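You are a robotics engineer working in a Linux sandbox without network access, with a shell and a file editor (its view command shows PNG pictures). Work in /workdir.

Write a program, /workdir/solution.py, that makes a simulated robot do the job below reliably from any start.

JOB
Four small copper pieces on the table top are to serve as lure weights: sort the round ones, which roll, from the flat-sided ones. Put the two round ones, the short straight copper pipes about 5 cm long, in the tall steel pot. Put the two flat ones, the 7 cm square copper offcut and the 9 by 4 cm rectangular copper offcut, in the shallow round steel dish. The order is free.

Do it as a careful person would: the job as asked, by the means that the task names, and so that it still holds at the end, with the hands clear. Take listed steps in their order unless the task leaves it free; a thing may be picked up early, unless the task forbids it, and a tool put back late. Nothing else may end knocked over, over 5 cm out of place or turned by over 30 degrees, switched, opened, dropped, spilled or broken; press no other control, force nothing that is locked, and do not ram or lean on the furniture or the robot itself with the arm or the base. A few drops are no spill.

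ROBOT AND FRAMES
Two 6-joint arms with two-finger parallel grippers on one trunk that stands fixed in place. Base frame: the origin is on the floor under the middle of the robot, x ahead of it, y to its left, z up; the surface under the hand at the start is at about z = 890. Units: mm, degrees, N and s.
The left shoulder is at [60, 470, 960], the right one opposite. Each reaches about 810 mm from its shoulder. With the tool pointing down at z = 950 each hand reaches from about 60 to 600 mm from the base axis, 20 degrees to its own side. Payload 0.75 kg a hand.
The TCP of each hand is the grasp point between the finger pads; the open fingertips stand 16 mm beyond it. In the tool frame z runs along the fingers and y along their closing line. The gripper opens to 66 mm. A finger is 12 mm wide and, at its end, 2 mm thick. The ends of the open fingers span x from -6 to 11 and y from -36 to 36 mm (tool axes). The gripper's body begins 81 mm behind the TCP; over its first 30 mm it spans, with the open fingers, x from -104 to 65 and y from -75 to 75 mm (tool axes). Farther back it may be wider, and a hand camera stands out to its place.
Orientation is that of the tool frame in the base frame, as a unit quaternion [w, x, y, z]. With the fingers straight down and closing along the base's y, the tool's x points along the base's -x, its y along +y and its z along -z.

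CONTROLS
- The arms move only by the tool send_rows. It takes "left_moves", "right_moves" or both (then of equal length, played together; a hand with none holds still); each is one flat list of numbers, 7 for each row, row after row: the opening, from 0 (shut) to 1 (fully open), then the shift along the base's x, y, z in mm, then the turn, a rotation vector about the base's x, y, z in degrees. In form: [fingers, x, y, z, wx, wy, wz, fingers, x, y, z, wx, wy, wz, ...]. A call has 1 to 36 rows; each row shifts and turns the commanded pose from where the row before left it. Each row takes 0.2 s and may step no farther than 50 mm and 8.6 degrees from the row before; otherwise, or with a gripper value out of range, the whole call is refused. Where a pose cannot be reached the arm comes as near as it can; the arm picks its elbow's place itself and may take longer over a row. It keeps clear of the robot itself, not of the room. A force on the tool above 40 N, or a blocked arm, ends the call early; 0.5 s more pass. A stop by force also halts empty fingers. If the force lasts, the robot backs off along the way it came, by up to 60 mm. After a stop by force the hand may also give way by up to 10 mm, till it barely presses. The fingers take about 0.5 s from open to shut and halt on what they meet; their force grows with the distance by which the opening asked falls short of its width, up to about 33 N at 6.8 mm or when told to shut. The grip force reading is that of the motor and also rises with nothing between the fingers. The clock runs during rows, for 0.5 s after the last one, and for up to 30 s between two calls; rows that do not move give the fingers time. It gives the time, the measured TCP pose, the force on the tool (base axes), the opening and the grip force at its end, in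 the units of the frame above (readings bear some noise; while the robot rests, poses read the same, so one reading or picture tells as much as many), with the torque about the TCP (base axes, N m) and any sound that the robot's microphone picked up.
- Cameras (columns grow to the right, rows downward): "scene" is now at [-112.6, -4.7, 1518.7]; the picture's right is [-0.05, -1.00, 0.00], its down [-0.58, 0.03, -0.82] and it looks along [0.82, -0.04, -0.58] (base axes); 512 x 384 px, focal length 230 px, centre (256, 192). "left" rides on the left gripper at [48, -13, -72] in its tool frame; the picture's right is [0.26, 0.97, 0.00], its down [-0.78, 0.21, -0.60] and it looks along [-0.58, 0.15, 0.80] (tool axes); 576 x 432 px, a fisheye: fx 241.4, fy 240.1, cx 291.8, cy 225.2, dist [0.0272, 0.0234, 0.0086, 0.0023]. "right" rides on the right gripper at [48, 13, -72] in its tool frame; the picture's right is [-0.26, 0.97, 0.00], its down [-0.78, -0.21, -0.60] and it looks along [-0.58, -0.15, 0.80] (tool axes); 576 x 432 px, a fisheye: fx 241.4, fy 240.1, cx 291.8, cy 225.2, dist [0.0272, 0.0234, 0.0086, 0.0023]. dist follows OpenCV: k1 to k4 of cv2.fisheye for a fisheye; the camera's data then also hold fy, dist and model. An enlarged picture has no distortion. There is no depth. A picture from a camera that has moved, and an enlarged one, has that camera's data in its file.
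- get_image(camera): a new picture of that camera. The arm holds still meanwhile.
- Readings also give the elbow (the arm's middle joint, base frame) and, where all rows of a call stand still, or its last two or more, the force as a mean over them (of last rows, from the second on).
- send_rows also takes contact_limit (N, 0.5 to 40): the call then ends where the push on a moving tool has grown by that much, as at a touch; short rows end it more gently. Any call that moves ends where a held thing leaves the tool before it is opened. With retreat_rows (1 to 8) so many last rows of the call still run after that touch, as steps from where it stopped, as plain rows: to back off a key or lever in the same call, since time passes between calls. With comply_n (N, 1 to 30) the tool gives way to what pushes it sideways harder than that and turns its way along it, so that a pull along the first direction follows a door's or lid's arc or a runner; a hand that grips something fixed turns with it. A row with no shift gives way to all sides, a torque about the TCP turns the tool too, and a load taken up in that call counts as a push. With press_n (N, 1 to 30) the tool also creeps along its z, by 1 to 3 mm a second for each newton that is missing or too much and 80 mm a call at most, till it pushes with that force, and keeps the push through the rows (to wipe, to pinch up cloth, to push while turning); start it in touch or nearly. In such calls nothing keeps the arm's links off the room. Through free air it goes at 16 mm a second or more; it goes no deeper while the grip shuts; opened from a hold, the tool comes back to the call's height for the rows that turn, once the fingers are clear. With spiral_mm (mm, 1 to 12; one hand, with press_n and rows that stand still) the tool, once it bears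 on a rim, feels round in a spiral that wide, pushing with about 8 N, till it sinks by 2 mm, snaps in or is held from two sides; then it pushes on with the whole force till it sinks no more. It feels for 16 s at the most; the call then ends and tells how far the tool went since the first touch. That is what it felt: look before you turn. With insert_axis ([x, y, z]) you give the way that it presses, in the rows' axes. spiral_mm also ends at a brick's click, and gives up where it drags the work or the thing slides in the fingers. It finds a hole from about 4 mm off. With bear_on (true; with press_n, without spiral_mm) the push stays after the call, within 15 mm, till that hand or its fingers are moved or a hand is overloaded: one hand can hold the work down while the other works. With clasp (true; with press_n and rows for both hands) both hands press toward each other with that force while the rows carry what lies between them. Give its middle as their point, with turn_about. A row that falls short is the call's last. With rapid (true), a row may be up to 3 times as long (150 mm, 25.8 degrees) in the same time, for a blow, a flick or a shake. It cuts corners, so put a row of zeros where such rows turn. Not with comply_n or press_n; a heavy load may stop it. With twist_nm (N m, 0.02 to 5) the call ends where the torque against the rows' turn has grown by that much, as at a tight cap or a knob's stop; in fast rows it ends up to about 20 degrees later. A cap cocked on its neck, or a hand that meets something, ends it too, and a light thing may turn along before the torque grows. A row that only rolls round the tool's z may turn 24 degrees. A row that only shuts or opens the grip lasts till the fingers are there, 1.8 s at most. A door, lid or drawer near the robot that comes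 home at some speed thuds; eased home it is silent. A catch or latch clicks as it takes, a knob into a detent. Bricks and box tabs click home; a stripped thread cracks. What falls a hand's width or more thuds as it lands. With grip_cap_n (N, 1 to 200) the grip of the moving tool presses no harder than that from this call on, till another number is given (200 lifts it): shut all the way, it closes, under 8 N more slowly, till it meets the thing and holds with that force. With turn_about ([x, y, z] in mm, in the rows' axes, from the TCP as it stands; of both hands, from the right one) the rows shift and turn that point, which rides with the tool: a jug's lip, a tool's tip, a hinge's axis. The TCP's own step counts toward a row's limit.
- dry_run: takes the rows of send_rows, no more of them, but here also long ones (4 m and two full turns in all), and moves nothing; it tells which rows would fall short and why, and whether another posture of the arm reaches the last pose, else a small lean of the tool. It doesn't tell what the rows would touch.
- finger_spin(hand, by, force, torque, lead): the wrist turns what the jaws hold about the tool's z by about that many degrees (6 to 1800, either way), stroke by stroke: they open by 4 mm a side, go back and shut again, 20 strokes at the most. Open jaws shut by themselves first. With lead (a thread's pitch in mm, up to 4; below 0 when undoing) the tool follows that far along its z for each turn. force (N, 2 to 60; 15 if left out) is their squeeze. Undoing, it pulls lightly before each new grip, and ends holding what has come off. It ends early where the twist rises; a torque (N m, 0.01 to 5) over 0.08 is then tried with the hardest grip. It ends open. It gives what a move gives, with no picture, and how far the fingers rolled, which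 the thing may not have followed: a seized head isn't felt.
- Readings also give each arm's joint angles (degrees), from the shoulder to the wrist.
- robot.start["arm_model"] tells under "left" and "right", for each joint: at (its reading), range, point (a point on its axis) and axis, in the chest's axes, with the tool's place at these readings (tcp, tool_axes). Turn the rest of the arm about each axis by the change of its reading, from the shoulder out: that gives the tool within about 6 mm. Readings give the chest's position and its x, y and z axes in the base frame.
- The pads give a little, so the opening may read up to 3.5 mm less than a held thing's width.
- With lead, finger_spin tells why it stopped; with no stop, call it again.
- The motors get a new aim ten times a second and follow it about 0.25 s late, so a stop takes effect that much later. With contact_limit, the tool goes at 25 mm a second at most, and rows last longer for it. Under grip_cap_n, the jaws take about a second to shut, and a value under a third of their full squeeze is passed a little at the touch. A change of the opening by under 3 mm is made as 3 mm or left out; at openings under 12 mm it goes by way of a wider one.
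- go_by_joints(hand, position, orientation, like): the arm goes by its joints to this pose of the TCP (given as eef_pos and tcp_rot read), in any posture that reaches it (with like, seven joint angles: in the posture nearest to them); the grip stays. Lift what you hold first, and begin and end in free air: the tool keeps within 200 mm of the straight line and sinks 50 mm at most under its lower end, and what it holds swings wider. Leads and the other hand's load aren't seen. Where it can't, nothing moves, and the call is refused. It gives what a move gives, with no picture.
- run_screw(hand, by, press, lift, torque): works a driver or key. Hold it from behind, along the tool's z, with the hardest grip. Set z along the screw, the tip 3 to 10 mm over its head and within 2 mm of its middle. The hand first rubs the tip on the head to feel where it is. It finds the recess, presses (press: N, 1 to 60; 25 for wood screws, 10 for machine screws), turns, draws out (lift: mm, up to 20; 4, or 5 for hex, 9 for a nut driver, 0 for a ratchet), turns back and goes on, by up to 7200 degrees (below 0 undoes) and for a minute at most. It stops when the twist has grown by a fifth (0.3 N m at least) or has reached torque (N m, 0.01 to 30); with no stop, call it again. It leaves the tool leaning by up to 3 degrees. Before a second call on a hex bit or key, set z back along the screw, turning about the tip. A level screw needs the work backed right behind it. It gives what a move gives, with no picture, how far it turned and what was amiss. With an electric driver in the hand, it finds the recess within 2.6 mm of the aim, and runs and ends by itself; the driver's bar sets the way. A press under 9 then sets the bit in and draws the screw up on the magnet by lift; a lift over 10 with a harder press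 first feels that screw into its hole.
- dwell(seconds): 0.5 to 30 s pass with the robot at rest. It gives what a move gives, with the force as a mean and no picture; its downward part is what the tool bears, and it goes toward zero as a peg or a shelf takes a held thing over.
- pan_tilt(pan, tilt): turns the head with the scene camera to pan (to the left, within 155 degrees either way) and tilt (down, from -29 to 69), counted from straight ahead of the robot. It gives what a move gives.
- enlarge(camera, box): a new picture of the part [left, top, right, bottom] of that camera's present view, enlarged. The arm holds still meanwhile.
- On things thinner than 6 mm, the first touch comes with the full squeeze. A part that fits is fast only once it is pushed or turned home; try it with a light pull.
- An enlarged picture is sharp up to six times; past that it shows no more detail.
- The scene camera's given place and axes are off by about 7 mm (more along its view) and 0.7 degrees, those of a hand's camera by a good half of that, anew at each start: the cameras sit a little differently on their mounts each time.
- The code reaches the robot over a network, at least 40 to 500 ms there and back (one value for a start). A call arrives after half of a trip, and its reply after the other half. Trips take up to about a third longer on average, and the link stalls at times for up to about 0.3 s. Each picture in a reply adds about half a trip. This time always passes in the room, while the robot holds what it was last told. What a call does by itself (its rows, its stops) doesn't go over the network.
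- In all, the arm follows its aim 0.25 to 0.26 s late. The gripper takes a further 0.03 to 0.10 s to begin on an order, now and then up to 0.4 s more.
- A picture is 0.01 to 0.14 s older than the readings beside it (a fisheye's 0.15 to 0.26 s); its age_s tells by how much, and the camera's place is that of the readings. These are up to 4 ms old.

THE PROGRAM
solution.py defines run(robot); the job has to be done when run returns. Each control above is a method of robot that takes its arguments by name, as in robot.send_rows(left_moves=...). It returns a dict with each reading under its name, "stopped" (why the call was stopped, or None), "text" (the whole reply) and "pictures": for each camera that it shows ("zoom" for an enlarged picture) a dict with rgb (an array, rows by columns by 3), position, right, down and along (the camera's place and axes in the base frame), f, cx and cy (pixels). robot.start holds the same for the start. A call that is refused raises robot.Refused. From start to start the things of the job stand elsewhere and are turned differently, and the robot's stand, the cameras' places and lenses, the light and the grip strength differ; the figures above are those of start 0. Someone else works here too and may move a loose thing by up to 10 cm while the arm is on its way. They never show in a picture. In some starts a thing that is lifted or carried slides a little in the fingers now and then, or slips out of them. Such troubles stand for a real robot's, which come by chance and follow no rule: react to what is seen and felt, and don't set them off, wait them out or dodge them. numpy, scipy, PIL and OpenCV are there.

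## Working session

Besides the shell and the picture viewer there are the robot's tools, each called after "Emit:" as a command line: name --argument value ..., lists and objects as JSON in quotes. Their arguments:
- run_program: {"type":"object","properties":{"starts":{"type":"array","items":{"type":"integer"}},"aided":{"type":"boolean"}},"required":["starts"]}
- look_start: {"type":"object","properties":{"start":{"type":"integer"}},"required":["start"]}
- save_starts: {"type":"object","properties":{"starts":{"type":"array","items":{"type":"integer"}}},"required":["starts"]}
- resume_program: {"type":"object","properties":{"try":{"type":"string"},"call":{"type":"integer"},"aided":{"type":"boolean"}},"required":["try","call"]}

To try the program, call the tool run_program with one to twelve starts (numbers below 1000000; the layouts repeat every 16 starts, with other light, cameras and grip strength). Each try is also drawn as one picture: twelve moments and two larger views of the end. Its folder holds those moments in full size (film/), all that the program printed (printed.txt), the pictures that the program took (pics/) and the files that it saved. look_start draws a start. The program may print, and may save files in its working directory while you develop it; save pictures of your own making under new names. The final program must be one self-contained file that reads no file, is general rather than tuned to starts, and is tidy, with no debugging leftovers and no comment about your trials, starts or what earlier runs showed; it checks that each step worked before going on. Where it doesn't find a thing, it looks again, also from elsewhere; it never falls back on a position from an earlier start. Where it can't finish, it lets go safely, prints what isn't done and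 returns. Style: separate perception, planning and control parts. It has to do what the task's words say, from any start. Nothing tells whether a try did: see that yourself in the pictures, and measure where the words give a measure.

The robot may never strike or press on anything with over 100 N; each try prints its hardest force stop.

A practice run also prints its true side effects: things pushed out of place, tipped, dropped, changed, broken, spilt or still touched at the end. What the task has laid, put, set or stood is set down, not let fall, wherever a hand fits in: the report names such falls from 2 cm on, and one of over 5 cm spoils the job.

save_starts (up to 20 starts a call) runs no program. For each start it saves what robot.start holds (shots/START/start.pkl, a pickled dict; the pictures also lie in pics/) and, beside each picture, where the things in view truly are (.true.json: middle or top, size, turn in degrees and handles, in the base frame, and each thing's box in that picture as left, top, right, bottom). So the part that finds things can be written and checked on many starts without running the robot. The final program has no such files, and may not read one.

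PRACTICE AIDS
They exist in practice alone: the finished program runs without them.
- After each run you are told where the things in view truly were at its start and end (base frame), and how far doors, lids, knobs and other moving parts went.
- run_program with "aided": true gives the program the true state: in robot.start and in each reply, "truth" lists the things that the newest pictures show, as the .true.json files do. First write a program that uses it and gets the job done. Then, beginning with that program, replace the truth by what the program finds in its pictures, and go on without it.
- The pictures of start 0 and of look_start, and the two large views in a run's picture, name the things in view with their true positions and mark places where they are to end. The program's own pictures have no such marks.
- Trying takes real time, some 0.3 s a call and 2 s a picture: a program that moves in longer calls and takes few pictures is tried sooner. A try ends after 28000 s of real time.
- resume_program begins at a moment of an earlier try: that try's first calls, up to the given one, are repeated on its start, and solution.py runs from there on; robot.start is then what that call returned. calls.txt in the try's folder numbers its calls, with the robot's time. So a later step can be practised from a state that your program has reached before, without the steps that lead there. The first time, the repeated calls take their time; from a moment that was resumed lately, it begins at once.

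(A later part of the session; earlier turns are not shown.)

```bash
cd /workdir && cat src/c_things.py src/da_lookout.py src/d_handeye.py
```

```text
# ----------------------------------------------------------------------------
# Perception: the brick, the pot, the dish and the copper pieces
# ----------------------------------------------------------------------------
def ramp(value, low, high):
    return np.clip((value - low) / (high - low), 0, 1)


class PipeKind:
    """A pipe's frame lies at its middle, with x along it."""

    name, rise = "pipe", PIPE_RADIUS
    step, yaws, least_support, least_score = 0.8, span(0, 176, 4), 0.62, 1.12
    shape = staticmethod(pipe_shape)
    body = lattice(span(-18, 18, 3), span(-6, 6, 2), [0])
    hull = np.vstack([round_edge(X * x, Y, Z, PIPE_RADIUS, span(0, 315, 45))[0]
                      for x in np.linspace(-PIPE_LENGTH / 2, PIPE_LENGTH / 2, 5)])

    @staticmethod
    def colour(tone):
        """How much a tone, counted from the brick's, looks like pipe and not like its redder mirror image."""
        coppery = np.maximum(ramp(tone[..., 1], 0, 0.15), 0.7 * ramp(tone[..., 0], 0, 0.2))
        return coppery - ramp(tone[..., 1], 0.6, 1.1) * (0.5 + 1.5 * ramp(-tone[..., 0], 0.6, 1.1))


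class SheetKind:
    """A sheet's frame lies on its top face, at its centre of weight."""

    rise = SHEET_THICKNESS
    step, yaws, least_support, least_score = 1.5, span(0, 356, 4), 0.55, 1.0

    def __init__(self, name, corners):
        moments = cv2.moments(corners[:, :2].astype(np.float32))
        self.name = name
        self.corners = corners - np.array([moments["m10"], moments["m01"], 0]) / moments["m00"]
        self.shape = sheet_shape(self.corners)
        self.hull = np.vstack([self.corners, self.shape(None)[0]])
        grid = lattice(span(-54, 54, 3), span(-54, 54, 3), [0])
        self.body = grid[inset(self.corners, grid) > 2]

    def upside_down(self):
        return SheetKind(self.name, self.corners[::-1] * [1, -1, 1])

    @staticmethod
    def colour(tone):
        """How much a tone, counted from the brick's, looks like copper sheet."""
        return ramp(tone[..., 1], 0, 0.3)


PIPE = PipeKind()
SHEETS = [SheetKind(name, corners) for name, corners in SHEET_CORNERS.items()]


@dataclass(eq=False)
class Piece:
    """A copper piece; its pose is in the base frame, or in the tool frame while it is held."""

    kind: object
    pose: Pose

    @property
    def hull(self):
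        return self.pose.at(self.kind.hull)

    @property
    def corners(self):
        return self.pose.at(self.kind.corners)


@dataclass
class Scene:
    brick: Pose  # middle of the top; x along the brick, y away from the robot
    vessels: dict  # middle of each rim
    pipes: list = field(default_factory=list)
    sheets: list = field(default_factory=list)

    def covered(self, points):
        """Which points of the brick's top lie under or close by a piece."""
        covered = np.zeros(points.shape[:-1], bool)
        for sheet in self.sheets:
            covered |= inset(sheet.corners, points) > -3
        for pipe in self.pipes:
            covered |= np.linalg.norm(points - pipe.pose.p, axis=-1) < 25
        return covered

    def within_brick(self, points):
        """How far points lie inside the brick's outline."""
        return np.min(BRICK_SIZE[:2] / 2 - np.abs(self.brick.local(points)[..., :2]), -1)


def brick_tone(edges, brick):
    """The colour of the brick's clean top, which the colour of copper is judged against."""
    top = edges.tones_at(brick_grid(brick, 4.0, -5)).reshape(-1, 3)
    return np.median(top[top[:, 0] > np.median(top[:, 0])], 0)


def level_camera(view, brick):
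    """The head camera's error, as a pose in its own frame, that shows in the brick's known size and height."""
    edges, changes = Edges(view), np.zeros(9)
    tone = brick_tone(edges, brick) - [0.2, 0, 0]
    outline = brick_shape(brick.local(view.pose.p))
    doubt = np.array([8, 8, 12, 1, 1, 1, 100, 100, 100])

    def changed(v):
        return Pose(v[:3], turn(v[3:6])), nudged(brick, v[6:])

    for reach in (18, 8, 3, 2):
        error, pose = changed(changes)
        uv, normal = view.placed(view.pose @ error).normals(*outline_of(lambda _: outline, pose, view))
        found, weight = edges.nearest(uv, normal, reach, tone)

        def misfit(v):
            error, pose = changed(v)
            errors = np.sum((view.placed(view.pose @ error).project(pose.at(outline[0])) - found) * normal, -1)
            return np.r_[softened(errors, reach / 3) * weight, v / doubt * reach / 2]

        changes = least_squares(misfit, changes).x
    return changed(changes)


def find_brick(view, centre, half):
    edges = Edges(view)
    guesses = search_level(view, brick_shape, centre + Z * (BRICK_Z - centre[2]), half, 3.0, span(-180, -5, 5), 4)
    brick = max((edges.fit(brick_shape, guess, (2, 1.5)) for guess in guesses),
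                key=lambda pose: edges.support(brick_shape, pose))
    return brick if edges.support(brick_shape, brick) > 0.7 else None


def find_vessel(view, vessel, centre, half, taken=()):
    """The middle of a vessel's rim; rims that the picture shows at the `taken` points are passed over."""
    edges, shape = Edges(view), vessel_shape(vessel)
    rims = [edges.fit(shape, guess, (2, 1.5))
            for guess in search_level(view, shape, centre + Z * (vessel.rim_z - centre[2]), half, 2.5, [0], 5)]
    rims = [rim for rim in rims if edges.support(shape, rim) > 0.55
            and all(unit(rim.p - view.pose.p) @ unit(point - view.pose.p) < np.cos(0.06) for point in taken)]
    return max(rims, key=lambda rim: edges.support(shape, rim)).p if rims else None


def find_pieces(edges, kind, tone, centre, half, most=1):
    """Scores and pieces of a kind that lie on the level surface through `centre`, the best first."""
    def colour(seen):
        return kind.colour(seen - tone)

    found = []
    for guess in search_level(edges.view, kind.shape, centre + Z * kind.rise, half, kind.step, kind.yaws,
                              2 + 3 * most, kind.body, colour):
        pose = edges.fit(kind.shape, guess, (3 * kind.step, 2))
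        support = edges.support(kind.shape, pose)
        score = support + 0.5 * colour(edges.tones_at(pose.at(kind.body))).mean()
        if support > kind.least_support and score > kind.least_score:
            found.append((score, Piece(kind, pose)))
    return distinct(found)[:most]


def distinct(found):
    """Drops each find that lies where a better one does."""
    kept = []
    for score, piece in sorted(found, key=lambda find: -find[0]):
        body = level(piece.pose.at(piece.kind.body))
        if all(np.mean(cdist(body, level(other.pose.at(other.kind.body))).min(1) < 3) < 0.3 for _, other in kept):
            kept.append((score, piece))
    return kept


def copper_area(view, tone, middle, radius):
    """Square millimetres of copper colour on a level disc, and the share of the disc that is in sight."""
    disc = lattice(span(-radius, radius, 1), span(-radius, radius, 1), [0])
    uv = view.project(middle + disc[np.linalg.norm(disc, axis=1) < radius])
    shown = view.shows(uv)
    return np.sum(sample(blur(tones(view.rgb), 1), uv)[shown, 1] > tone[1] + 0.2), shown.mean()


# ----------------------------------------------------------------------------
# Perception: surveys with the head camera
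# ----------------------------------------------------------------------------
WORK_CENTRE, WORK_HALF = np.array([480.0, 0.0, TABLE_Z]), (380, 520)
HEAD_POSES = ((0, 48), (20, 42), (-20, 42), (0, 58))  # pan, tilt


class Lookout:
    """Keeps the scene up to date."""

    def __init__(self, link):
        self.link = link
        self.error = None  # of the head camera, in its own frame
        self.head = self.wide = None
        self.reference = None  # the picture of the brick that hand cameras are located against
        self.scene = None

    def corrected(self, view):
        return view if self.error is None else view.placed(view.pose @ self.error)

    def overview(self, head):
        if head != self.head:
            self.link.call("pan_tilt", pan=head[0], tilt=head[1])
            self.head = head
        self.wide = self.link.picture("scene")
        return self.corrected(self.wide)

    def close_up(self, point, half):
        wide = self.corrected(self.wide)
        reach = wide.size * np.clip(half * wide.focal[0] / wide.pose.local(point)[2] / wide.size[0], 1 / 12, 1 / 2)
        centre = np.clip(wide.project(point), reach, wide.size - reach)
        return self.corrected(self.link.enlarged("scene", [*(centre - reach), *(centre + reach)]))

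    def locate_brick(self):
        brick = find_brick(self.corrected(self.wide), WORK_CENTRE, WORK_HALF)
        if brick is None:
            return None
        view = self.close_up(brick.p, 155)
        if self.error is None:
            self.error, brick = level_camera(view, brick)
            view = self.corrected(view)
        edges = Edges(view)
        self.reference = view
        return edges.fit(brick_shape, brick, (8, 3, 2), brick_tone(edges, brick) - [0.2, 0, 0])

    def locate_vessel(self, vessel, taken=()):
        rim = find_vessel(self.corrected(self.wide), vessel, WORK_CENTRE, WORK_HALF, taken)
        if rim is None:
            return None
        edges = Edges(self.close_up(rim - Z * (vessel.rim_z - TABLE_Z) / 3, 130))
        return edges.fit(vessel_shape(vessel), Pose(rim, np.eye(3)), (10, 6, 3, 2)).p

    def survey(self, pipe_count, sheet_kinds):
        """Finds the brick, the vessels and the wanted pieces on the brick, turning the head if need be."""
        for head in HEAD_POSES:
            self.overview(head)
            brick = self.locate_brick()
            pot = self.locate_vessel(POT)
            dish = None if pot is None else self.locate_vessel(DISH, [pot])
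            if brick is not None and dish is not None:
                self.scene = Scene(brick, {POT: pot, DISH: dish})
                half = np.abs(brick.R[:2, :2]) @ BRICK_SIZE[:2] / 2 + 52
                self.add_pieces(Edges(self.reference), brick.p, half, pipe_count, sheet_kinds)
                return self.scene
        raise Trouble("the brick, the pot and the dish are not all to be seen")

    def add_pieces(self, edges, centre, half, pipe_count, sheet_kinds):
        """Adds to the scene what a picture shows of the wanted pieces on a level surface."""
        scene, tone = self.scene, brick_tone(Edges(self.reference), self.scene.brick)
        if pipe_count:
            scene.pipes += [pipe for _, pipe in find_pieces(edges, PIPE, tone, centre + Z, half, pipe_count)]
        found = [find for kind in sheet_kinds for find in find_pieces(edges, kind, tone, centre, half, 2)]
        for score, sheet in distinct(found):
            log("  sheet", sheet.kind.name, "%.2f" % score, sheet.pose.p, "%.0f" % yaw_of(sheet.pose.R[:, 0]))
            if all(sheet.kind.name != other.kind.name for other in scene.sheets):
                scene.sheets.append(sheet)


# ----------------------------------------------------------------------------
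# Perception: where a hand camera and its fingers truly are
# ----------------------------------------------------------------------------
def finger_outline(gap):
    """Points, tangents and outward directions of the finger edges that a hand camera sees."""
    points, tangents, outward = [], [], []
    for side in (1, -1):
        back = np.array([TIP[0] + TIP_HALF_WIDTH, side * (gap / 2 + 2.2), TIP[2]])
        inner = np.array([TIP[0] - TIP_HALF_WIDTH, side * gap / 2, TIP[2]])
        for start, tangent, lengths, out in (
                (back, [0.21, side * 0.41, -1], span(2, 40, 3), [1, side, 0]),
                (inner, [-0.35, side * 0.10, -1], span(2, 44, 3), [-1, -side, 0]),
                (inner, X, span(1.5, 8.5, 1), [0, -side, 1])):
            points += [start + length * np.array(tangent) for length in lengths]
            tangents += [tangent] * len(lengths)
            outward += [out] * len(lengths)
    return np.array(points), np.array(tangents, float), np.array(outward, float)


def locate_mount(views, mount, gap):
    """The camera's pose in the tool frame, from the open fingers in some of its pictures."""
    points, tangents, outward = finger_outline(gap)
    greys = [blur(np.log(view.rgb.mean(-1) + 10), 0.8) for view in views]
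    camera = views[0].placed(mount)
    _, normal = camera.normals(points, tangents, outward)

    def contrast(uv, reach):
        steps = [sample(g, uv + reach * normal) - sample(g, uv - reach * normal) for g in greys]
        return np.mean(np.clip(steps, -0.2, 0.5), 0)

    shifts = lattice(*[span(-15, 15, 1.25)] * 3)
    shift = shifts[contrast(camera.project(points - shifts[:, None]), 2.5).mean(-1).argmax()]
    for reach in (4, 2):
        trials = camera.project(points - shift) + span(-reach, reach, 0.25)[:, None, None] * normal
        strength = contrast(trials, 1.0)
        found = trials[strength.argmax(0), np.arange(len(points))]
        weight = np.clip(strength.max(0) / 0.3, 0, 1)
        fit = least_squares(lambda s: np.sum((camera.project(points - s) - found) * normal, -1) * weight,
                            shift, loss="cauchy", f_scale=0.5)
        shift = fit.x
    agreeing = (np.abs(fit.fun) < weight) & (weight > 0.3)
    if min(half.mean() for half in np.split(agreeing, 2)) < 0.5:
        return None
    return mount.shifted(shift)


def brick_grid(brick, step, margin):
    half = BRICK_SIZE[:2] / 2 + margin
    u, v = np.meshgrid(np.arange(-half[0], half[0], step), np.arange(-half[1], half[1], step))
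    return brick.at(np.stack([u, v, 0 * u], -1))


def texture(view, grid, fine, coarse):
    """The grain of the brick as seen on a grid, free of light and contrast."""
    green = np.log(sample(view.rgb[..., 1].copy(), view.project(grid)) + 10)
    grain = blur(green, fine) - blur(green, coarse)
    return grain / np.sqrt(blur(grain ** 2, 1.5 * coarse) + 0.008 ** 2)


def peak(scores):
    """Sub-pixel place and height of the best score, or None if it lies on the border."""
    i, j = np.unravel_index(scores.argmax(), scores.shape)
    if not (0 < i < scores.shape[0] - 1 and 0 < j < scores.shape[1] - 1):
        return None
    offset = [0.5 * (a - c) / (a - 2 * b + c - 1e-9) for a, b, c in (scores[i - 1:i + 2, j], scores[i, j - 1:j + 2])]
    return np.add((i, j), offset), scores[i, j]


def align_roughly(view, reference, brick):
    """The camera pose that lays the whole brick over its picture from the head."""
    step, margin, search = 2.0, 10, 70
    wanted = texture(reference, brick_grid(brick, step, margin), 1, 6)
    grid = brick_grid(brick, step, margin + search)
    best = (-1, view.pose)
    for spin, rise in itertools.product(span(-9, 9, 3), (-12, 0, 12)):
        pose = view.pose.twisted(np.r_[0, 0, rise, 0, 0, spin], brick.p)
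        found = peak(cv2.matchTemplate(texture(view.placed(pose), grid, 1, 6), wanted, cv2.TM_CCOEFF_NORMED))
        if found and found[1] > best[0]:
            row, column = found[0] * step - search
            best = (found[1], pose.shifted(-brick.R @ [column, row, 0]))
    return best[1]


def match_patches(view, reference, brick, covered, step, half, search):
    """Points of the brick's bare top, the pixels that show them, and how well they match."""
    grid = brick_grid(brick, step, search * step)
    scale = (1.0, 4.0) if step < 1 else (0.9, 3.5)
    wanted, seen = texture(reference, grid, *scale), texture(view, grid, *scale)
    hidden, inside = covered(grid), view.shows(view.project(grid))
    edge = search + half + 2
    matches = []
    for i in np.linspace(edge, grid.shape[0] - edge - 1, 9).astype(int):
        for j in np.linspace(edge, grid.shape[1] - edge - 1, 19).astype(int):
            patch = np.s_[i - half:i + half + 1, j - half:j + half + 1]
            if hidden[patch].mean() > (0.1 if step < 1 else 0.5) or not inside[patch].all():
                continue
            window = seen[i - half - search:i + half + search + 1, j - half - search:j + half + search + 1]
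            found = peak(cv2.matchTemplate(window, wanted[patch], cv2.TM_CCOEFF_NORMED))
            if found and found[1] > 0.3:
                row, column = (found[0] - search) * step
                matches.append([*grid[i, j], *view.project(grid[i, j] + brick.R @ [column, row, 0]), found[1]])
    matches = np.reshape(matches, (-1, 6))
    return matches[:, :3], matches[:, 3:5], matches[:, 5]


def locate_camera(view, reference, brick, covered, rough):
    """A hand camera's true pose and the information matrix of its twist, from the brick's grain."""
    pose = align_roughly(view, reference, brick) if rough else view.pose
    for step, half, search, slack in ((1.0, 18, 16, 3.0), (1.0, 14, 7, 1.5), (0.5, 20, 5, 0.7)):
        points, uv, weight = match_patches(view.placed(pose), reference, brick, covered, step, half, search)
        if len(points) < 10:
            return None

        def misfit(twist):
            error = view.placed(pose.twisted(twist)).project(points) - uv
            return np.r_[(error * weight[:, None]).ravel(), twist[:3] / 20, twist[3:] / 5]

        fit = least_squares(misfit, np.zeros(6), loss="cauchy", f_scale=4 * slack)
        fit = least_squares(misfit, fit.x, loss="cauchy", f_scale=slack)
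        pose = pose.twisted(fit.x)
    agreeing = np.linalg.norm(view.placed(pose).project(points) - uv, axis=1) < 1.0
    if agreeing.sum() < max(10, 0.5 * len(points)):
        return None
    return pose, fit.jac.T @ fit.jac
```

```bash
cd /workdir && cat src/f_planning.py src/fa_sheets.py
```

```text
# ----------------------------------------------------------------------------
# Planning: room for the hand
# ----------------------------------------------------------------------------
OTHER_THINGS_HEIGHT = 65.0  # kept free over parts of the table that are not looked at

EASY_ELBOW_BEND = 38.0  # with a straighter elbow the joints' friction reads as a large force on the tool


def box_points(*limits, step=12.0):
    axes = [np.linspace(low, high, int((high - low) / step) + 2) for low, high in limits]
    points = lattice(*axes)
    return points[np.any((points == points.min(0)) | (points == points.max(0)), -1)]


def finger_points(gap, side):
    depth = span(0, 92, 4)[:, None]
    front = np.interp(depth, [0, 54, 66, 74, 77], [9, 20, 27, 27, 17])
    back = np.interp(depth, [0, 68, 74, 77], [-1, -30, -30, -24])
    x = back + (front - back) * span(0, 1, 0.25)
    faces = (gap / 2 + 0.1 * depth, gap / 2 + np.interp(depth, [0, 61, 92], [2.2, 27, 28]))
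    return np.vstack([np.stack(np.broadcast_arrays(x, side * y, TIP[2] - depth), -1).reshape(-1, 3) for y in faces])


HAND_BODY = np.vstack([box_points((-30, 18), (-75, 75), (-105, -76)), box_points((15, 65), (-26, 26), (-92, -68)),
                       box_points((-104, -58), (-25, 25), (-135, -98)),
                       box_points((-40, 40), (-40, 40), (-230, -105), step=30)])


def segment_distance(points, a, b):
    share = np.clip((points - a) @ (b - a) / ((b - a) @ (b - a)), 0, 1)
    return np.linalg.norm(points - a - share[..., None] * (b - a), axis=-1)


def free_space(scene, points, ignored=None):
    """The distance from each point to the nearest thing."""
    known = scene.within_brick(points) > -200
    beyond = np.abs(scene.brick.local(points) + Z * BRICK_SIZE[2] / 2) - BRICK_SIZE / 2
    distances = [np.linalg.norm(np.maximum(beyond, 0), axis=-1) + np.minimum(beyond.max(-1), 0)]
    for vessel, rim in scene.vessels.items():
        section = np.stack([np.linalg.norm(level(points - rim), axis=-1), points[..., 2]], -1)
        foot, top = [vessel.floor_radius + 3, vessel.floor_z], [vessel.rim_radius - 2, vessel.rim_z - 2]
        distances.append(segment_distance(section, np.array(foot), np.array(top)) - (7 if vessel is POT else 3))
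        within = section[..., 0] < vessel.rim_radius
        distances.append(np.where(within, points[..., 2] - vessel.floor_z, np.inf))
        known |= within
    for piece in scene.pipes + scene.sheets:
        known |= np.linalg.norm(level(points - piece.pose.p), axis=-1) < 80
        if piece is ignored:
            continue
        if piece.kind is PIPE:
            ends = piece.pose.at([X * PIPE_LENGTH / 2, -X * PIPE_LENGTH / 2])
            distances.append(segment_distance(points, *ends) - PIPE_RADIUS)
        else:
            distances.append(np.hypot(np.minimum(inset(piece.corners, points), 0), points[..., 2] - piece.pose.p[2]))
    return np.min([points[..., 2] - TABLE_Z - np.where(known, 0, OTHER_THINGS_HEIGHT), *distances], 0)


def tip_of(gap, finger):
    """The tip of one finger (+1 or -1) in the tool frame."""
    return TIP + Y * finger * gap / 2


@dataclass
class Move:
    """Poses that the tool runs through, with the gap of the fingers at each."""

    poses: list
    gaps: list
    cost: float


class Planner:
    """Chooses moves that one arm can make in a scene."""

    def __init__(self, kin, scene):
        self.kin, self.scene = kin, scene

    def outward(self, point):
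        return unit(level(point - self.kin.shoulder))

    def clearance(self, pose, gap, load=None, ignored=None):
        """Room beyond the margins, which grow from the fingertips to the wrist."""
        points = np.vstack([finger_points(gap, 1), finger_points(gap, -1), HAND_BODY])
        margins = np.interp(TIP[2] - points[:, 2], [0, 35, 90], [1, 3, 8])
        if load is not None:
            points, margins = np.vstack([points, load.hull]), np.r_[margins, np.full(len(load.hull), -0.5)]
        return np.min(free_space(self.scene, pose.at(points), ignored) - margins)

    def strain(self, poses):
        """Grows as the arm nears its limits or twists its wrist; infinite out of reach."""
        joints = [self.kin.solve(pose) for pose in poses]
        slack = min(self.kin.slack(q) for q in joints)
        if slack < 0 or np.abs(np.diff(joints, axis=0)).max(initial=0) > 90:
            return np.inf
        stretch = max(0, EASY_ELBOW_BEND - min(self.kin.elbow_bend(q) for q in joints))
        return max(0, 10 - slack) + 0.7 * stretch + max(q[5] ** 2 + q[3] ** 2 for q in joints) / 80 ** 2

    def best(self, moves, load=None, ignored=None):
        """The cheapest of some moves that the arm can reach and has room for, or None."""
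        chosen = None
        for move in sorted(moves, key=lambda move: move.cost):
            if chosen and move.cost >= chosen.cost:
                break
            cost = move.cost + self.strain(move.poses)
            if cost < (chosen.cost if chosen else np.inf) and self.has_room(move, load, ignored):
                chosen = replace(move, cost=cost)
        return chosen

    def has_room(self, move, load, ignored):
        stations = list(zip(move.poses, move.gaps))
        return all(self.clearance(a.toward(b, share), gap + share * (next_gap - gap), load, ignored) >= 0
                   for (a, gap), (b, next_gap) in zip(stations, stations[1:] or stations)
                   for share in (1, 0.75, 0.5, 0.25, 0))

    def route(self, start, goal, gap, load=None):
        """Joint angles to swing through in turn, rising over whatever is in the way."""
        end = self.kin.solve(goal)
        ends = [self.kin.true_pose(start), goal]
        least = min(12, *(self.clearance(pose, gap, load) for pose in ends)) - 2
        for rise in (0, 30, 60, 90, 130, 180):
            top = min(pose.p[2] for pose in ends) + rise
            corners = [start, *(self.raised(pose, top) for pose in ends if top > pose.p[2] + 10), end]
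            if all(self.clearance(self.kin.true_pose(a + share * (b - a)), gap, load) >= least
                   for a, b in zip(corners, corners[1:]) for share in np.linspace(0, 1, int(np.abs(b - a).max() / 2) + 3)):
                return corners[1:]
        raise Trouble("there is no free way for the hand")

    def raised(self, pose, height):
        """Joint angles for a pose above a given one, drawn in toward the shoulder so as not to stretch the arm."""
        bend = self.kin.elbow_bend(self.kin.solve(pose))
        for drawn in span(0, 200, 5):
            q = self.kin.solve(pose.shifted(Z * (height - pose.p[2]) - drawn * self.outward(pose.p)))
            if self.kin.elbow_bend(q) > min(EASY_ELBOW_BEND, bend):
                break
        return q

    def viewpoint(self, target, height, lean=15.0, azimuth=0.0):
        """A pose above a point from which the hand camera sees it."""
        way = spin(azimuth) @ self.outward(target)
        moves = [Move([Pose(target + Z * (height + rise) - way * back, tool_axes(leaning(way, lean + more), np.cross(Z, way)))],
                      [FULL_GAP], (back + rise + more) / 5)
                 for back, rise, more in lattice(span(20, 140, 20), (0, 30), (0, 15))]
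        move = self.best([move for move in moves if self.clearance(move.poses[0], FULL_GAP) > 25])
        return move and move.poses[0]


# ----------------------------------------------------------------------------
# Planning: the pipes
# ----------------------------------------------------------------------------
PIPE_GAP, PIPE_RELEASE_GAP = 36.0, 26.0


def pipe_grasps(pipe, gap):
    """Moves onto a lying pipe, with the tool upright or leaning along the pipe."""
    along, across = pipe.pose.R[:, 0], pipe.pose.R[:, 1]
    for lean, flip in lattice(span(-50, 50, 10), (1, -1)):
        R = tool_axes(leaning(along, lean), flip * across)
        depth = PIPE_RADIUS - 1.6 - TIP_HALF_WIDTH * abs(np.sin(np.radians(lean)))
        grasp = Pose.placing(TIP, pipe.pose.p + R[:, 2] * depth / np.cos(np.radians(lean)), R)
        yield Move([grasp.shifted(-R[:, 2] * 45), grasp], [gap, gap], abs(lean) / 4)


def plan_pipe_grasp(planner, pipe):
    return next(filter(None, (planner.best(pipe_grasps(pipe, gap), ignored=pipe) for gap in (PIPE_GAP, 26.0))), None)


def plan_pot_entry(planner, load):
    """The move that takes a held pipe deepest into the pot; its cost is about the fall that is left."""
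    rim = planner.scene.vessels[POT]
    way = planner.outward(rim)
    points = np.vstack([finger_points(PIPE_RELEASE_GAP, 1), finger_points(PIPE_RELEASE_GAP, -1), HAND_BODY, load.hull])
    moves = []
    for lean, flip, ahead in lattice(span(0, 70, 5), (1, -1), span(-30, 30, 5)):
        R = tool_axes(leaning(way, lean), flip * np.cross(Z, way))
        about_pipe = (points - load.pose.p) @ R.T + way * ahead
        off_wall = np.abs(np.linalg.norm(level(about_pipe), axis=1) - POT.rim_radius + 2)
        floor = np.where(off_wall < 15, POT.rim_z + np.sqrt(np.maximum(15 ** 2 - off_wall ** 2, 0)), POT.floor_z + 18)
        height = np.max(floor - about_pipe[:, 2])
        release = Pose.placing(load.pose.p, level(rim + way * ahead) + Z * height, R)
        rise = max(POT.rim_z + 20 - (height + about_pipe[:, 2].min()), 5)
        if np.linalg.norm(level(release.at(load.hull) - rim), axis=1).max() < POT.floor_radius - 10:
            moves += [Move([release.shifted(Z * rise - way * back), release], [PIPE_RELEASE_GAP] * 2,
                           height - POT.floor_z - PIPE_RADIUS + back / 10) for back in (0, 15)]
    return planner.best(moves, load)


def resting_places(scene, pipe=None):
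    """Pipes as they could lie on the brick: flat, clear of the others and well away from its edges."""
    for u, v, yaw in lattice(span(-80, 80, 16), span(-24, 24, 12), span(0, 165, 15)):
        pose = Pose(scene.brick.at([u, v, PIPE_RADIUS]), spin(yaw))
        line = pose.at(span(-20, 20, 10)[:, None] * X)
        insets = [inset(sheet.corners, line) for sheet in scene.sheets]
        if (all(depth.max() < -5 or depth.min() > 0 for depth in insets) and scene.within_brick(line).min() > 18
                and all(np.linalg.norm(other.pose.p - pose.p) > 60 for other in scene.pipes if other is not pipe)):
            yield Piece(PIPE, pose.shifted(Z * SHEET_THICKNESS * any(depth.min() > 0 for depth in insets)))


def pipe_settings(place, load):
    """Moves that lay a held pipe down at a place."""
    for flip in (0, 180):
        tool = Pose(place.pose.p + Z * 0.5, place.pose.R @ spin(flip)) @ load.pose.inverse()
        yield Move([tool.shifted(-tool.R[:, 2] * 35), tool], [PIPE_RELEASE_GAP] * 2, 0)


def plan_pipe_rest(planner, load, pipe=None, taker=None):
    """A move that lays a held pipe on the brick, where the arm of `taker` can then pick it up."""
    scene, moves = planner.scene, []
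    for place in resting_places(scene, pipe):
        cost = max(0, 45 - scene.within_brick(place.pose.p)) / 3
        if taker:
            aslant = abs(place.pose.R[:, 1] @ taker.outward(place.pose.p))
            cost += 10 * aslant + max(0, np.linalg.norm(place.pose.p - taker.kin.shoulder) - 540) / 8
        moves += [replace(move, cost=cost) for move in pipe_settings(place, load)]
    move = planner.best(moves, load, pipe)
    if move and taker:
        laid = Piece(PIPE, move.poses[-1] @ load.pose)
        return move if taker.best(pipe_grasps(laid, PIPE_GAP), ignored=pipe) else None
    return move


def held(piece, tool):
    return Piece(piece.kind, tool.inverse() @ piece.pose)


def plan_pipe(planners, pipe):
    """The side that picks a pipe up, its grasp, and the planner of the other arm if that has to take over."""
    upright = held(pipe, next(move for move in pipe_grasps(pipe, PIPE_GAP) if move.cost == 0).poses[-1])
    options = []
    for side, planner in planners.items():
        grasp = plan_pipe_grasp(planner, pipe)
        if grasp is None:
            continue
        load = held(pipe, grasp.poses[-1])
        entry = plan_pot_entry(planner, load)
        if entry:
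            options.append((grasp.cost + entry.cost, side, grasp, None))
        taker = next(other for other in planners.values() if other is not planner)
        entry = None if plan_pipe_grasp(taker, pipe) else plan_pot_entry(taker, upright)
        if entry and plan_pipe_rest(planner, load, pipe, taker):
            options.append((grasp.cost + entry.cost + 45, side, grasp, taker))
    if not options:
        raise Trouble("no arm can bring the pipe to the pot")
    return min(options, key=lambda option: option[0])[1:]


# ----------------------------------------------------------------------------
# Planning: the sheets
# ----------------------------------------------------------------------------
# A sheet is too thin to pinch off the brick. It is slid part way over the brick's front edge, turned
# first if it lies the wrong way, and taken by its faces with one finger under it.
FULL_BITE = 22.0  # how far the lower finger is meant to get under a sheet
EDGE_DEPTHS = (22.0, 18.0, 15.0, 12.0)  # how far a sheet's centre of weight may stay inside the edge
TURN_PER_MM, STROKE = 0.28, 30.0  # a sheet turns with a fingertip only while it slides, and only this fast
LAYING_GAP = 30.0


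def lower_finger(R):
    return -np.sign(R[2, 1])


def slanted_axes(way, slope, flip):
    """Tool axes that point some degrees below a level way, with one finger above the other."""
    return tool_axes(leaning(way, 90 - slope), flip * Z)


def scoop_lines(planner, sheet):
    """Ways for a finger to go under a sheet's overhang: each with its cost, the tip's end and the bite."""
    brick = planner.scene.brick
    toward_arm = np.sign(np.cross(brick.R[:, 1], planner.outward(sheet.pose.p))[2])
    for azimuth, offset in lattice(span(-15, 37.5, 7.5), span(-12, 12, 6)):
        way = spin(toward_arm * azimuth) @ brick.R[:, 1]
        side = np.cross(Z, way)
        point = sheet.pose.p + side * offset
        rim = min(chord(sheet.corners, point + side * aside, -way) for aside in (-4, 4))
        cosine, sine, _ = heading(abs(azimuth))
        face = (brick.local(point)[1] + BRICK_SIZE[1] / 2 + 3.5 + TIP_HALF_WIDTH * sine) / cosine
        bite = min(rim - face, FULL_BITE)
        yield abs(offset) / 3 + abs(azimuth - 15) / 10 - 2 * bite, way, point - way * (rim - bite), bite


def sheet_scoops(planner, sheet, least_bite):
    """Moves that come down before a sheet, go under it, raise its near end and shut on it."""
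    for cost, way, tip, bite in scoop_lines(planner, sheet):
        if bite < least_bite:
            continue
        over_finger = max(chord(sheet.corners, tip + np.cross(Z, way) * aside, -way) for aside in (-9, 0, 9))
        ahead = (sheet.corners - tip) @ way
        for slope, flip in lattice((26, 32), (1, -1)):
            R = slanted_axes(way, slope, flip)
            lower = tip_of(FULL_GAP, lower_finger(R))
            under = Pose.placing(lower, tip - Z * (over_finger * np.tan(np.radians(slope - 6)) + 4.5), R)
            before = under.shifted(way * (ahead.min() - 10))
            raised = Pose.placing(lower, tip + Z, R)
            shut = Pose.placing(TIP, tip + way * (ahead.max() + 4) - R[:, 2] * ahead.max() + Z * 2, R)
            yield Move([before.shifted(Z * 55), before, under, raised, shut], [FULL_GAP] * 4 + [0.0],
                       cost + slope / 6)


def plan_scoop(planner, sheet, least_bite):
    return planner.best(sheet_scoops(planner, sheet, least_bite), ignored=sheet)


def scooped(sheet, scoop):
    """A sheet as it sits in the tool frame after a scoop."""
    under = scoop.poses[2]
    tip = under.at(tip_of(FULL_GAP, lower_finger(under.R)))
    flat = tool_axes(level(under.R[:, 2]), under.R[:, 1])
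    return held(sheet, Pose.placing(TIP + Z * 3, level(tip) + Z * sheet.pose.p[2], flat))


def way_is_free(scene, sheet, goal, more=()):
    """Whether a sheet keeps a few millimetres off the other pieces on its way to a goal and at some more poses."""
    others = [other for other in scene.sheets if other is not sheet]

    def room(pose):
        moved = Piece(sheet.kind, pose)
        return -max([inset(moved.corners, other.hull).max() for other in others + scene.pipes]
                    + [inset(other.corners, moved.hull).max() for other in others], default=-np.inf)

    least = min(6, room(sheet.pose) - 0.5)
    return (all(room(pose) >= 8 for pose in more)
            and all(room(sheet.pose.toward(goal, share)) >= least for share in span(0.125, 1, 0.125)))


def on_brick(scene, kind, along, depth, R):
    """A sheet with its centre of weight some way along the brick and inside its front edge."""
    return Piece(kind, Pose(scene.brick.at([along, depth - BRICK_SIZE[1] / 2, SHEET_THICKNESS]), R))


def best_bite(taker, sheet):
    return max(bite for *_, bite in scoop_lines(taker, sheet))


def edge_tracks(taker, sheet, bite):
    """Slides of a sheet to places at the edge where the arm of `taker` can take it, the shortest first."""
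    scene = taker.scene
    bites = [best_bite(taker, on_brick(scene, sheet.kind, 0, depth, sheet.pose.R)) for depth in EDGE_DEPTHS]
    if max(bites) < bite:
        return
    depth = EDGE_DEPTHS[int(np.argmax(np.round(bites)))]
    places = [on_brick(scene, sheet.kind, along, depth, sheet.pose.R) for along in span(-90, 90, 10)]
    for place in sorted(places, key=lambda place: np.linalg.norm(place.pose.p - sheet.pose.p)):
        if way_is_free(scene, sheet, place.pose):
            scoop = taker.best(sheet_scoops(taker, place, max(bites) - 1.5), ignored=sheet)
            if scoop and taker.strain(scoop.poses) < 6:
                yield [place.pose]


def turning_tracks(taker, sheet):
    """Strokes to and fro that turn a sheet until a long part of it points at the front edge."""
    scene, angles = taker.scene, span(-180, 170, 10)
    good = np.array([best_bite(taker, on_brick(scene, sheet.kind, 0, 15, spin(angle) @ sheet.pose.R)) > FULL_BITE - 1
                     for angle in angles])
    good &= np.roll(good, 1) & np.roll(good, -1) & (angles != 0)
    middles = [scene.brick.at([*place, SHEET_THICKNESS]) for place in lattice(span(-72, 72, 12), span(-18, 18, 9))]
    for angle in sorted(angles[good], key=abs)[:4]:
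        strokes = int(np.ceil(abs(angle) / (TURN_PER_MM * STROKE)))
        turned = [spin(share * angle) @ sheet.pose.R for share in np.linspace(0, 1, strokes + 1)]
        for middle in sorted(middles, key=lambda middle: np.linalg.norm(middle - sheet.pose.p)):
            for way in scene.brick.R.T[:2]:
                ends = middle + np.outer([-0.5, 0.5], way * STROKE)
                track = [Pose(ends[count % 2], R) for count, R in enumerate(turned)]
                if way_is_free(scene, sheet, track[0], [Pose(end, R) for end in ends for R in turned]):
                    yield track


def plan_pressing(planner, sheet, track):
    """A move that sets the shut fingertips on a sheet, with their long edge flat, and leads it along a track."""
    point = sheet.pose.p + planner.scene.brick.R[:, 1] * 3 + Z * 2
    carries = [pose @ sheet.pose.inverse() for pose in [sheet.pose, *track]]
    way = spin(-turn_of(carries[-1].R)[2] / 2) @ planner.outward(point)
    axes = [(0, tool_axes(-Z, np.cross(Z, way)))] + [(lean, tool_axes(leaning(way, lean), flip * way))
                                                     for lean, flip in lattice((15, 30), (1, -1))]
    moves = []
    for lean, R in axes:
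        start = Pose.placing(TIP, point, R)
        moves.append(Move([start.shifted(Z * 50), *(carry @ start for carry in carries)], [0.0] * (len(carries) + 1),
                          lean / 6))
    return planner.best(moves, ignored=sheet)


def plan_shift(planners, taker, bite):
    """The side, the sheet and the track of a slide or turn that brings a scoop nearer, or None."""
    sheets = taker.scene.sheets
    for sheet, tracks in ([(sheet, edge_tracks(taker, sheet, bite)) for sheet in sheets]
                          + [(sheet, turning_tracks(taker, sheet)) for sheet in sheets]):
        for track in itertools.islice(tracks, 8):
            moves = {side: plan_pressing(planner, sheet, track) for side, planner in planners.items()}
            if any(moves.values()):
                return min(filter(moves.get, moves), key=lambda side: moves[side].cost), sheet, track
    return None


def sheet_layings(load, middle, outward):
    """Moves that stand a held sheet on its far end, let it down on the lower finger and draw that away."""
    low, high = load.corners.min(0), load.corners.max(0)
    length = high[2] - low[2]
    for azimuth, ahead, flip in lattice(span(-30, 30, 10), (6, 10), (1, -1)):
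        way = spin(azimuth) @ outward
        foot = middle + way * (length / 2 + ahead)
        stand = Pose.placing([(low[0] + high[0]) / 2, 0, high[2]], foot + Z, slanted_axes(way, 42, flip))
        lower = tip_of(LAYING_GAP, lower_finger(stand.R))
        first = stand.at(TIP)
        last = first + way * ((foot - first) @ way - length + 4) + Z * (middle[2] + 8 - first[2])
        down = [Pose.placing(lower, tip, slanted_axes(way, slope, flip))
                for tip, slope in ((first, 46), (last, 78), (last - way * 10, 82))]
        yield Move([stand.shifted(Z * 50), stand, *down, down[-1].shifted(Z * 50)], [0.0] * 2 + [LAYING_GAP] * 4,
                   abs(azimuth) / 10 + ahead / 2)


def plan_laying(planner, load, middle):
    """A move that lays a held sheet flat around a point."""
    return planner.best(sheet_layings(load, middle, planner.outward(middle)))


def plan_dish_entry(planner, load):
    return plan_laying(planner, load, level(planner.scene.vessels[DISH]) + Z * DISH.floor_z)
```

```bash
cd /workdir && cat src/e_kinematics.py; cat dev/build.py dev/resumed.py dev/x2.py dev/sm.py dev/ed.py dev/pt.py; ls dev runs
```

```text
# ----------------------------------------------------------------------------
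# Planning: the arm's kinematics, with the errors that the hand camera has shown
# ----------------------------------------------------------------------------
class Kinematics:
    """Joints: waist, shoulder, elbow, forearm roll, wrist bend, tool roll; both arms counted alike."""

    MOVING = [0, 1, 3, 4, 5, 6]
    LEAST_ELBOW_BEND, LEAST_WRIST_BEND, JOINT_MARGIN = 17.0, 15.0, 5.0
    # joint offsets, sag of the joints, shift and tilt of the stand, shift and turn of the tool
    PRIOR = np.r_[1, 1, 1, 2.5, 2.5, 3, [0.7] * 5, 12, 12, 4, 0.6, 0.6, 0.6, [1.0] * 3, [0.5] * 3]

    def __init__(self, start, side):
        model = start["arm_model"][side]
        points = np.array(model["point"])
        mirror = np.sign(model["axis"][0][2])
        self.signs = np.array([mirror, 1, 1, mirror, 1, mirror])
        self.shoulder = points[1] + start["chest position"]
        upper = points[3] - points[1]
        self.upper, self.fore = np.linalg.norm(upper), np.linalg.norm(points[5] - points[3])
        self.hand = np.linalg.norm(model["tcp"] - points[5])
        outward = unit(level(points[5] - points[1]))
        self.crook = np.degrees(np.arctan2(upper @ outward, upper[2])) - model["at"][1]
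        self.limits = np.array(model["range"])[self.MOVING] + [self.JOINT_MARGIN, -self.JOINT_MARGIN]
        self.limits[2, 0] = self.crook + self.LEAST_ELBOW_BEND
        self.limits[4, 0] = self.LEAST_WRIST_BEND
        self.errors = np.zeros(len(self.PRIOR))
        self.doubt = np.diag(self.PRIOR ** 2)
        self.last_seen = None

    def joints(self, reading):
        return np.array(reading)[self.MOVING] * self.signs

    def chain(self, q):
        """The tool's pose by the motors, a point on each joint's axis, and these axes."""
        waist = spin(q[0])
        elbow = self.shoulder + waist @ pitch(q[1] + self.crook)[:, 2] * self.upper
        fore = waist @ pitch(q[1] + q[2])
        wrist = elbow + fore[:, 2] * self.fore
        rolled = fore @ spin(q[3])
        R = rolled @ pitch(q[4]) @ spin(q[5])
        points = np.array([self.shoulder, self.shoulder, elbow, wrist, wrist, wrist])
        axes = np.array([Z, waist[:, 1], waist[:, 1], fore[:, 2], rolled[:, 1], R[:, 2]])
        return Pose(wrist + R[:, 2] * self.hand, R), points, axes

    def motor_pose(self, q):
        return self.chain(q)[0]

    def motor_joints(self, pose):
        """Joint angles for a pose by the motors; the elbow is straight where it is out of reach."""
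        arm = pose.p - pose.R[:, 2] * self.hand - self.shoulder
        cosine = (arm @ arm - self.upper ** 2 - self.fore ** 2) / (2 * self.upper * self.fore)
        bend = np.arccos(np.clip(cosine, -1, 1))
        shoulder = np.arctan2(np.hypot(arm[0], arm[1]), arm[2]) - np.arctan2(
            self.fore * np.sin(bend), self.upper + self.fore * np.cos(bend))
        q = [yaw_of(arm), np.degrees(shoulder) - self.crook, np.degrees(bend) + self.crook]
        W = (spin(q[0]) @ pitch(q[1] + q[2])).T @ pose.R
        wrist = [np.arctan2(W[1, 2], W[0, 2]), np.arccos(np.clip(W[2, 2], -1, 1)), np.arctan2(W[2, 1], -W[2, 0])]
        return np.r_[q, np.degrees(wrist)]

    def loads(self, q):
        """The torque of the arm's weight on each joint, as a share of its greatest."""
        pose, points, axes = self.chain(q)
        masses = (((points[1] + points[2]) / 2, 0.8, 1), ((points[2] + points[3]) / 2, 0.8, 2),
                  (pose.at([-8, 0, -110]), 0.9, 5))
        torque = np.zeros(6)
        for centre, mass, last in masses:
            torque[:last + 1] += mass * np.sum(np.cross(centre - points, -Z) * axes, -1)[:last + 1]
        return torque / [1, 1000, 500, 80, 80, 80]

    def error_effects(self, q):
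        """The twist of the tool for a unit of each error."""
        pose, points, axes = self.chain(q)

        def hinges(hinge_axes, hinge_points):
            return np.hstack([np.radians(np.cross(hinge_axes, pose.p - hinge_points)), hinge_axes])

        def slides(slide_axes):
            return np.hstack([slide_axes, np.zeros((3, 3))])

        joints = hinges(axes, points)
        return np.vstack([joints, (joints * self.loads(q)[:, None])[1:], slides(np.eye(3)),
                          hinges(np.eye(3), np.array([400, 0, BRICK_Z])),
                          slides(pose.R.T), hinges(pose.R.T, pose.at(TIP))]).T

    def true_pose(self, q):
        return self.motor_pose(q).twisted(self.error_effects(q) @ self.errors)

    def solve(self, pose):
        """Joint angles that truly give this pose."""
        q = self.motor_joints(pose)
        for _ in range(4):
            twist = self.error_effects(q) @ self.errors
            q = self.motor_joints(Pose(pose.p - twist[:3], turn(-twist[3:]) @ pose.R))
        return q

    def elbow_bend(self, q):
        return q[2] - self.crook

    def slack(self, q):
        """Degrees to the nearest joint limit; below zero the angles cannot be used."""
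        return min((q - self.limits[:, 0]).min(), (self.limits[:, 1] - q).min())

    def learn(self, q, seen, noise):
        """Takes in a true tool pose seen at these angles; False if it is past belief."""
        doubt = self.doubt.copy()
        if self.last_seen is not None:
            moved = min(np.abs(q - self.last_seen).max() / 30, 1)
            doubt[:6, :6] += np.diag([0.05, 0.08, 0.08, 0.15, 0.15, 0.15]) ** 2 * (0.1 + moved)
        effects = self.error_effects(q)
        surprise = self.motor_pose(q).twist_to(seen) - effects @ self.errors
        spread = effects @ doubt @ effects.T + noise + np.diag([0.3] * 3 + [0.1] * 3) ** 2
        if surprise @ np.linalg.solve(spread, surprise) > 150:
            return False
        gain = doubt @ effects.T @ np.linalg.inv(spread)
        self.errors = self.errors + gain @ surprise
        self.doubt = doubt - gain @ effects @ doubt
        self.last_seen = q
        return True


"""python3 dev/build.py [final]: joins src into solution.py; `final` drops the log lines."""
import glob,sys,ast
DOC=open('/workdir/src/doc.txt').read()
body=''.join(open(f).read().rstrip('\n')+'\n\n\n' for f in sorted(glob.glob('/workdir/src/[a-z]*_*.py'))).rstrip('\n')+'\n'
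if 'final' in sys.argv:
    lines=body.split('\n'); drop=set()
    for n in ast.walk(ast.parse(body)):
        if isinstance(n,ast.Expr) and isinstance(n.value,ast.Call) and getattr(n.value.func,'id','')=='log': drop|=set(range(n.lineno-1,n.end_lineno))
    body='\n'.join(l for i,l in enumerate(lines) if i not in drop); compile(body,'s','exec')
else:
    body+='''

np.set_printoptions(precision=1,suppress=True,linewidth=200)
_L=[None]
_init=Link.__init__; _call=Link.call
def _i(s,r): _init(s,r); s.n=0; _L[0]=s
def _c(s,name,**k): s.n+=1; return _call(s,name,**k)
Link.__init__=_i; Link.call=_c
def log(*a): print("%3d"%_L[0].n,*a)
'''
    for extra in sys.argv[1:]: body+=open(extra).read()
open('/workdir/solution.py','w').write(DOC+body)

import pickle
def resumed(robot):
    st=pickle.load(open('/workdir/shots/0/start.pkl','rb'))
    if 'arm_model' not in robot.start or not robot.start.get('pictures',{}).get('left'):
        r=robot.dwell(seconds=.5); s=dict(r); s['arm_model']=st['arm_model']
        s['pictures']={h:robot.get_image(camera=h)['pictures'][h] for h in('left','right')}
        robot.start=s

def run(robot):
    resumed(robot); job=Job(robot)
    for h in job.hands.values(): h.park()
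    sc=job.lookout.survey(0,SHEETS[1:]); h=job.hands['right']; h.calibrate()
    sheet=sc.sheets[0]; R=[]
    def measure():
        e=Edges(h.look()); f=find_pieces(e,sheet.kind,brick_tone(e,sc.brick),sheet.pose.p-Z,(100,100))
        old=sheet.pose; sheet.pose=f[0][1].pose; return old.twist_to(sheet.pose)
    home=sc.brick.at([40,-5,1]); 
    for gap,ly,lx,depth,speed,axis in CASES:
        c=sheet.pose.p; out=h.planner.outward(c)
        Rm=tool_axes(leaning(out,ly),np.cross(Z,out)) if not lx else tool_axes(leaning(out,lx),-out)
        foot=TIP-X*5*np.clip(10*Rm[2,0],-1,1)
        start=Pose.placing(foot,c+Z*2,Rm); h.grip(66); h.travel(start.shifted(Z*50)); measure(); c=sheet.pose.p
        start=Pose.placing(foot,c+Z*2,Rm); d=axis*25*(1 if (home-c)@axis>0 else -1)
        h.grip(gap); h.line(start.shifted(Z*6),50); h.settle(start.shifted(Z*6),2,2); P=start.shifted(-Z*depth)
        h.follow([h.pose,P],speed=25,free=False); a=h.pose.at(foot); Fa=h.reading('contact_force')
        h.follow([P,P.shifted(d)],speed=speed,free=False); b=h.pose.at(foot); Fb=h.reading('contact_force')
        p=h.pose; h.follow([p,p.shifted(Z*8),start.shifted(d+Z*50)],speed=50); h.grip(66); m=measure()
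        R.append('gap %d ly %d lx %d depth %d v %d d %s | finger %s z %.1f %.1f Fz %.0f %.0f | sheet %s %.0f'%(gap,ly,lx,depth,speed,d[:2],(b-a)[:2],a[2],b[2],Fa[2],Fb[2],m[:2],m[5]))
    print('\n'.join(R))
CASES=[(0,0,0,14,30,X),(0,0,0,6,30,X),(0,0,0,24,30,X),(0,0,0,14,10,X),(0,0,0,14,100,X),(0,15,0,14,30,X),(0,30,0,14,30,X),(0,0,15,14,30,X),(0,0,30,14,30,X),(20,0,0,14,30,X),(0,0,0,14,30,Y),(0,15,0,14,30,Y)]
"""python3 sm.py NNN : compact summary of the runs with that number"""
import sys,glob,re,os
for d in sorted(glob.glob('/workdir/runs/%s_*'%sys.argv[1]),key=lambda d:int(d.split('start')[1])):
    L=open(d+'/printed.txt').read().split('\n'); print('==',os.path.basename(d),'layout',int(d.split('start')[1])%16)
    for l in L:
        if re.search(sys.argv[2] if len(sys.argv)>2 else r'Trouble|STOP|not sighted|no fix|None$|left:|Error|File|SHIFT|SCOOP|PIPE',l): print('  ',l[:190])
def sub(f,a,b):
    f='/workdir/src/'+f; s=open(f).read(); assert s.count(a)>=1,(f,a); open(f,'w').write(s.replace(a,b,1))
import sys,time,os; sys.path.insert(0,'/workdir/dev')
from exp import *
from mont import mont
def data():
    for f in sorted(glob.glob('/workdir/data/*.pkl'),key=lambda f:int(os.path.basename(f)[:-4])):
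        yield int(os.path.basename(f)[:-4]),pickle.load(open(f,'rb'))
def draw(view,items,img=None,k=2):
    im=cv2.resize(view.rgb.astype(np.uint8)[...,::-1],None,fx=k,fy=k,interpolation=cv2.INTER_CUBIC) if img is None else img
    for shape,pose,col in items:
        for u in view.project(outline_of(shape,pose,view)[0]): cv2.circle(im,tuple(int(v) for v in np.round((u+.5)*k-.5)),1,col,-1)
    return im
def tpose(t,z,dy=0): return Pose(np.array([*t['centre'][:2],z],float),spin(t['yaw']+dy))
import json
def loadv(path):
    p=json.load(open(path+'.json')); p['rgb']=cv2.imread(path+'.png')[...,::-1].copy(); return View(p)
P=lambda d:Pose(d['p'],d['R'])
LAY=pickle.load(open('/workdir/dev/layouts.pkl','rb'))
if __name__=='__main__':
  for s,D in data():
    T=D['truth']; v=View(D['wide']); t0=time.time(); out=[s]
    for shape,z,yaws,n in((brick_shape,BRICK_Z,span(0,175,5),'firebrick'),(vessel_shape(POT),POT.rim_z,[0],'steel quench pot'),(vessel_shape(DISH),DISH.rim_z,[0],'steel parts dish')):
        ps=search_level(v,shape,np.array([480,0,z]),(380,520),3.,yaws,4,25); E=Edges(v)
        ps=[E.fit(shape,p,(2,1.5)) for p in ps]
        out+=[n[-4:],ps[0].p[:2]-T[n]['centre'][:2],[round(float(E.support(shape,p).mean()),2) for p in ps]]
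    print(*out,round(time.time()-t0,1))
dev:
__pycache__
a.png
allr.pkl
build.py
ed.py
exp.py
layouts.pkl
lib.py
m0.png
m1.png
m2.png
m3.png
mont.py
p2.py
p3.py
p4.py
p5.py
p6.py
p7.py
p8.py
pt.py
q1.py
q2.py
reg.py
resumed.py
sm.py
t1.py
t2.py
t3.py
t4.py
t5.py
t6.py
t7.py
x1.py
x2.py

runs:
002_start0
003_start0
004_start0
005_start0
005_start10
005_start5
006_start5
007_start5
008_start5
009_start16
009_start17
009_start18
009_start19
009_start20
009_start21
009_start22
009_start23
009_start24
009_start25
009_start26
009_start27
010_start19
010_start25
010_start28
010_start29
010_start30
010_start31
011_start36
012_start36
013_start32
013_start33
013_start38
013_start45
014_start38
```

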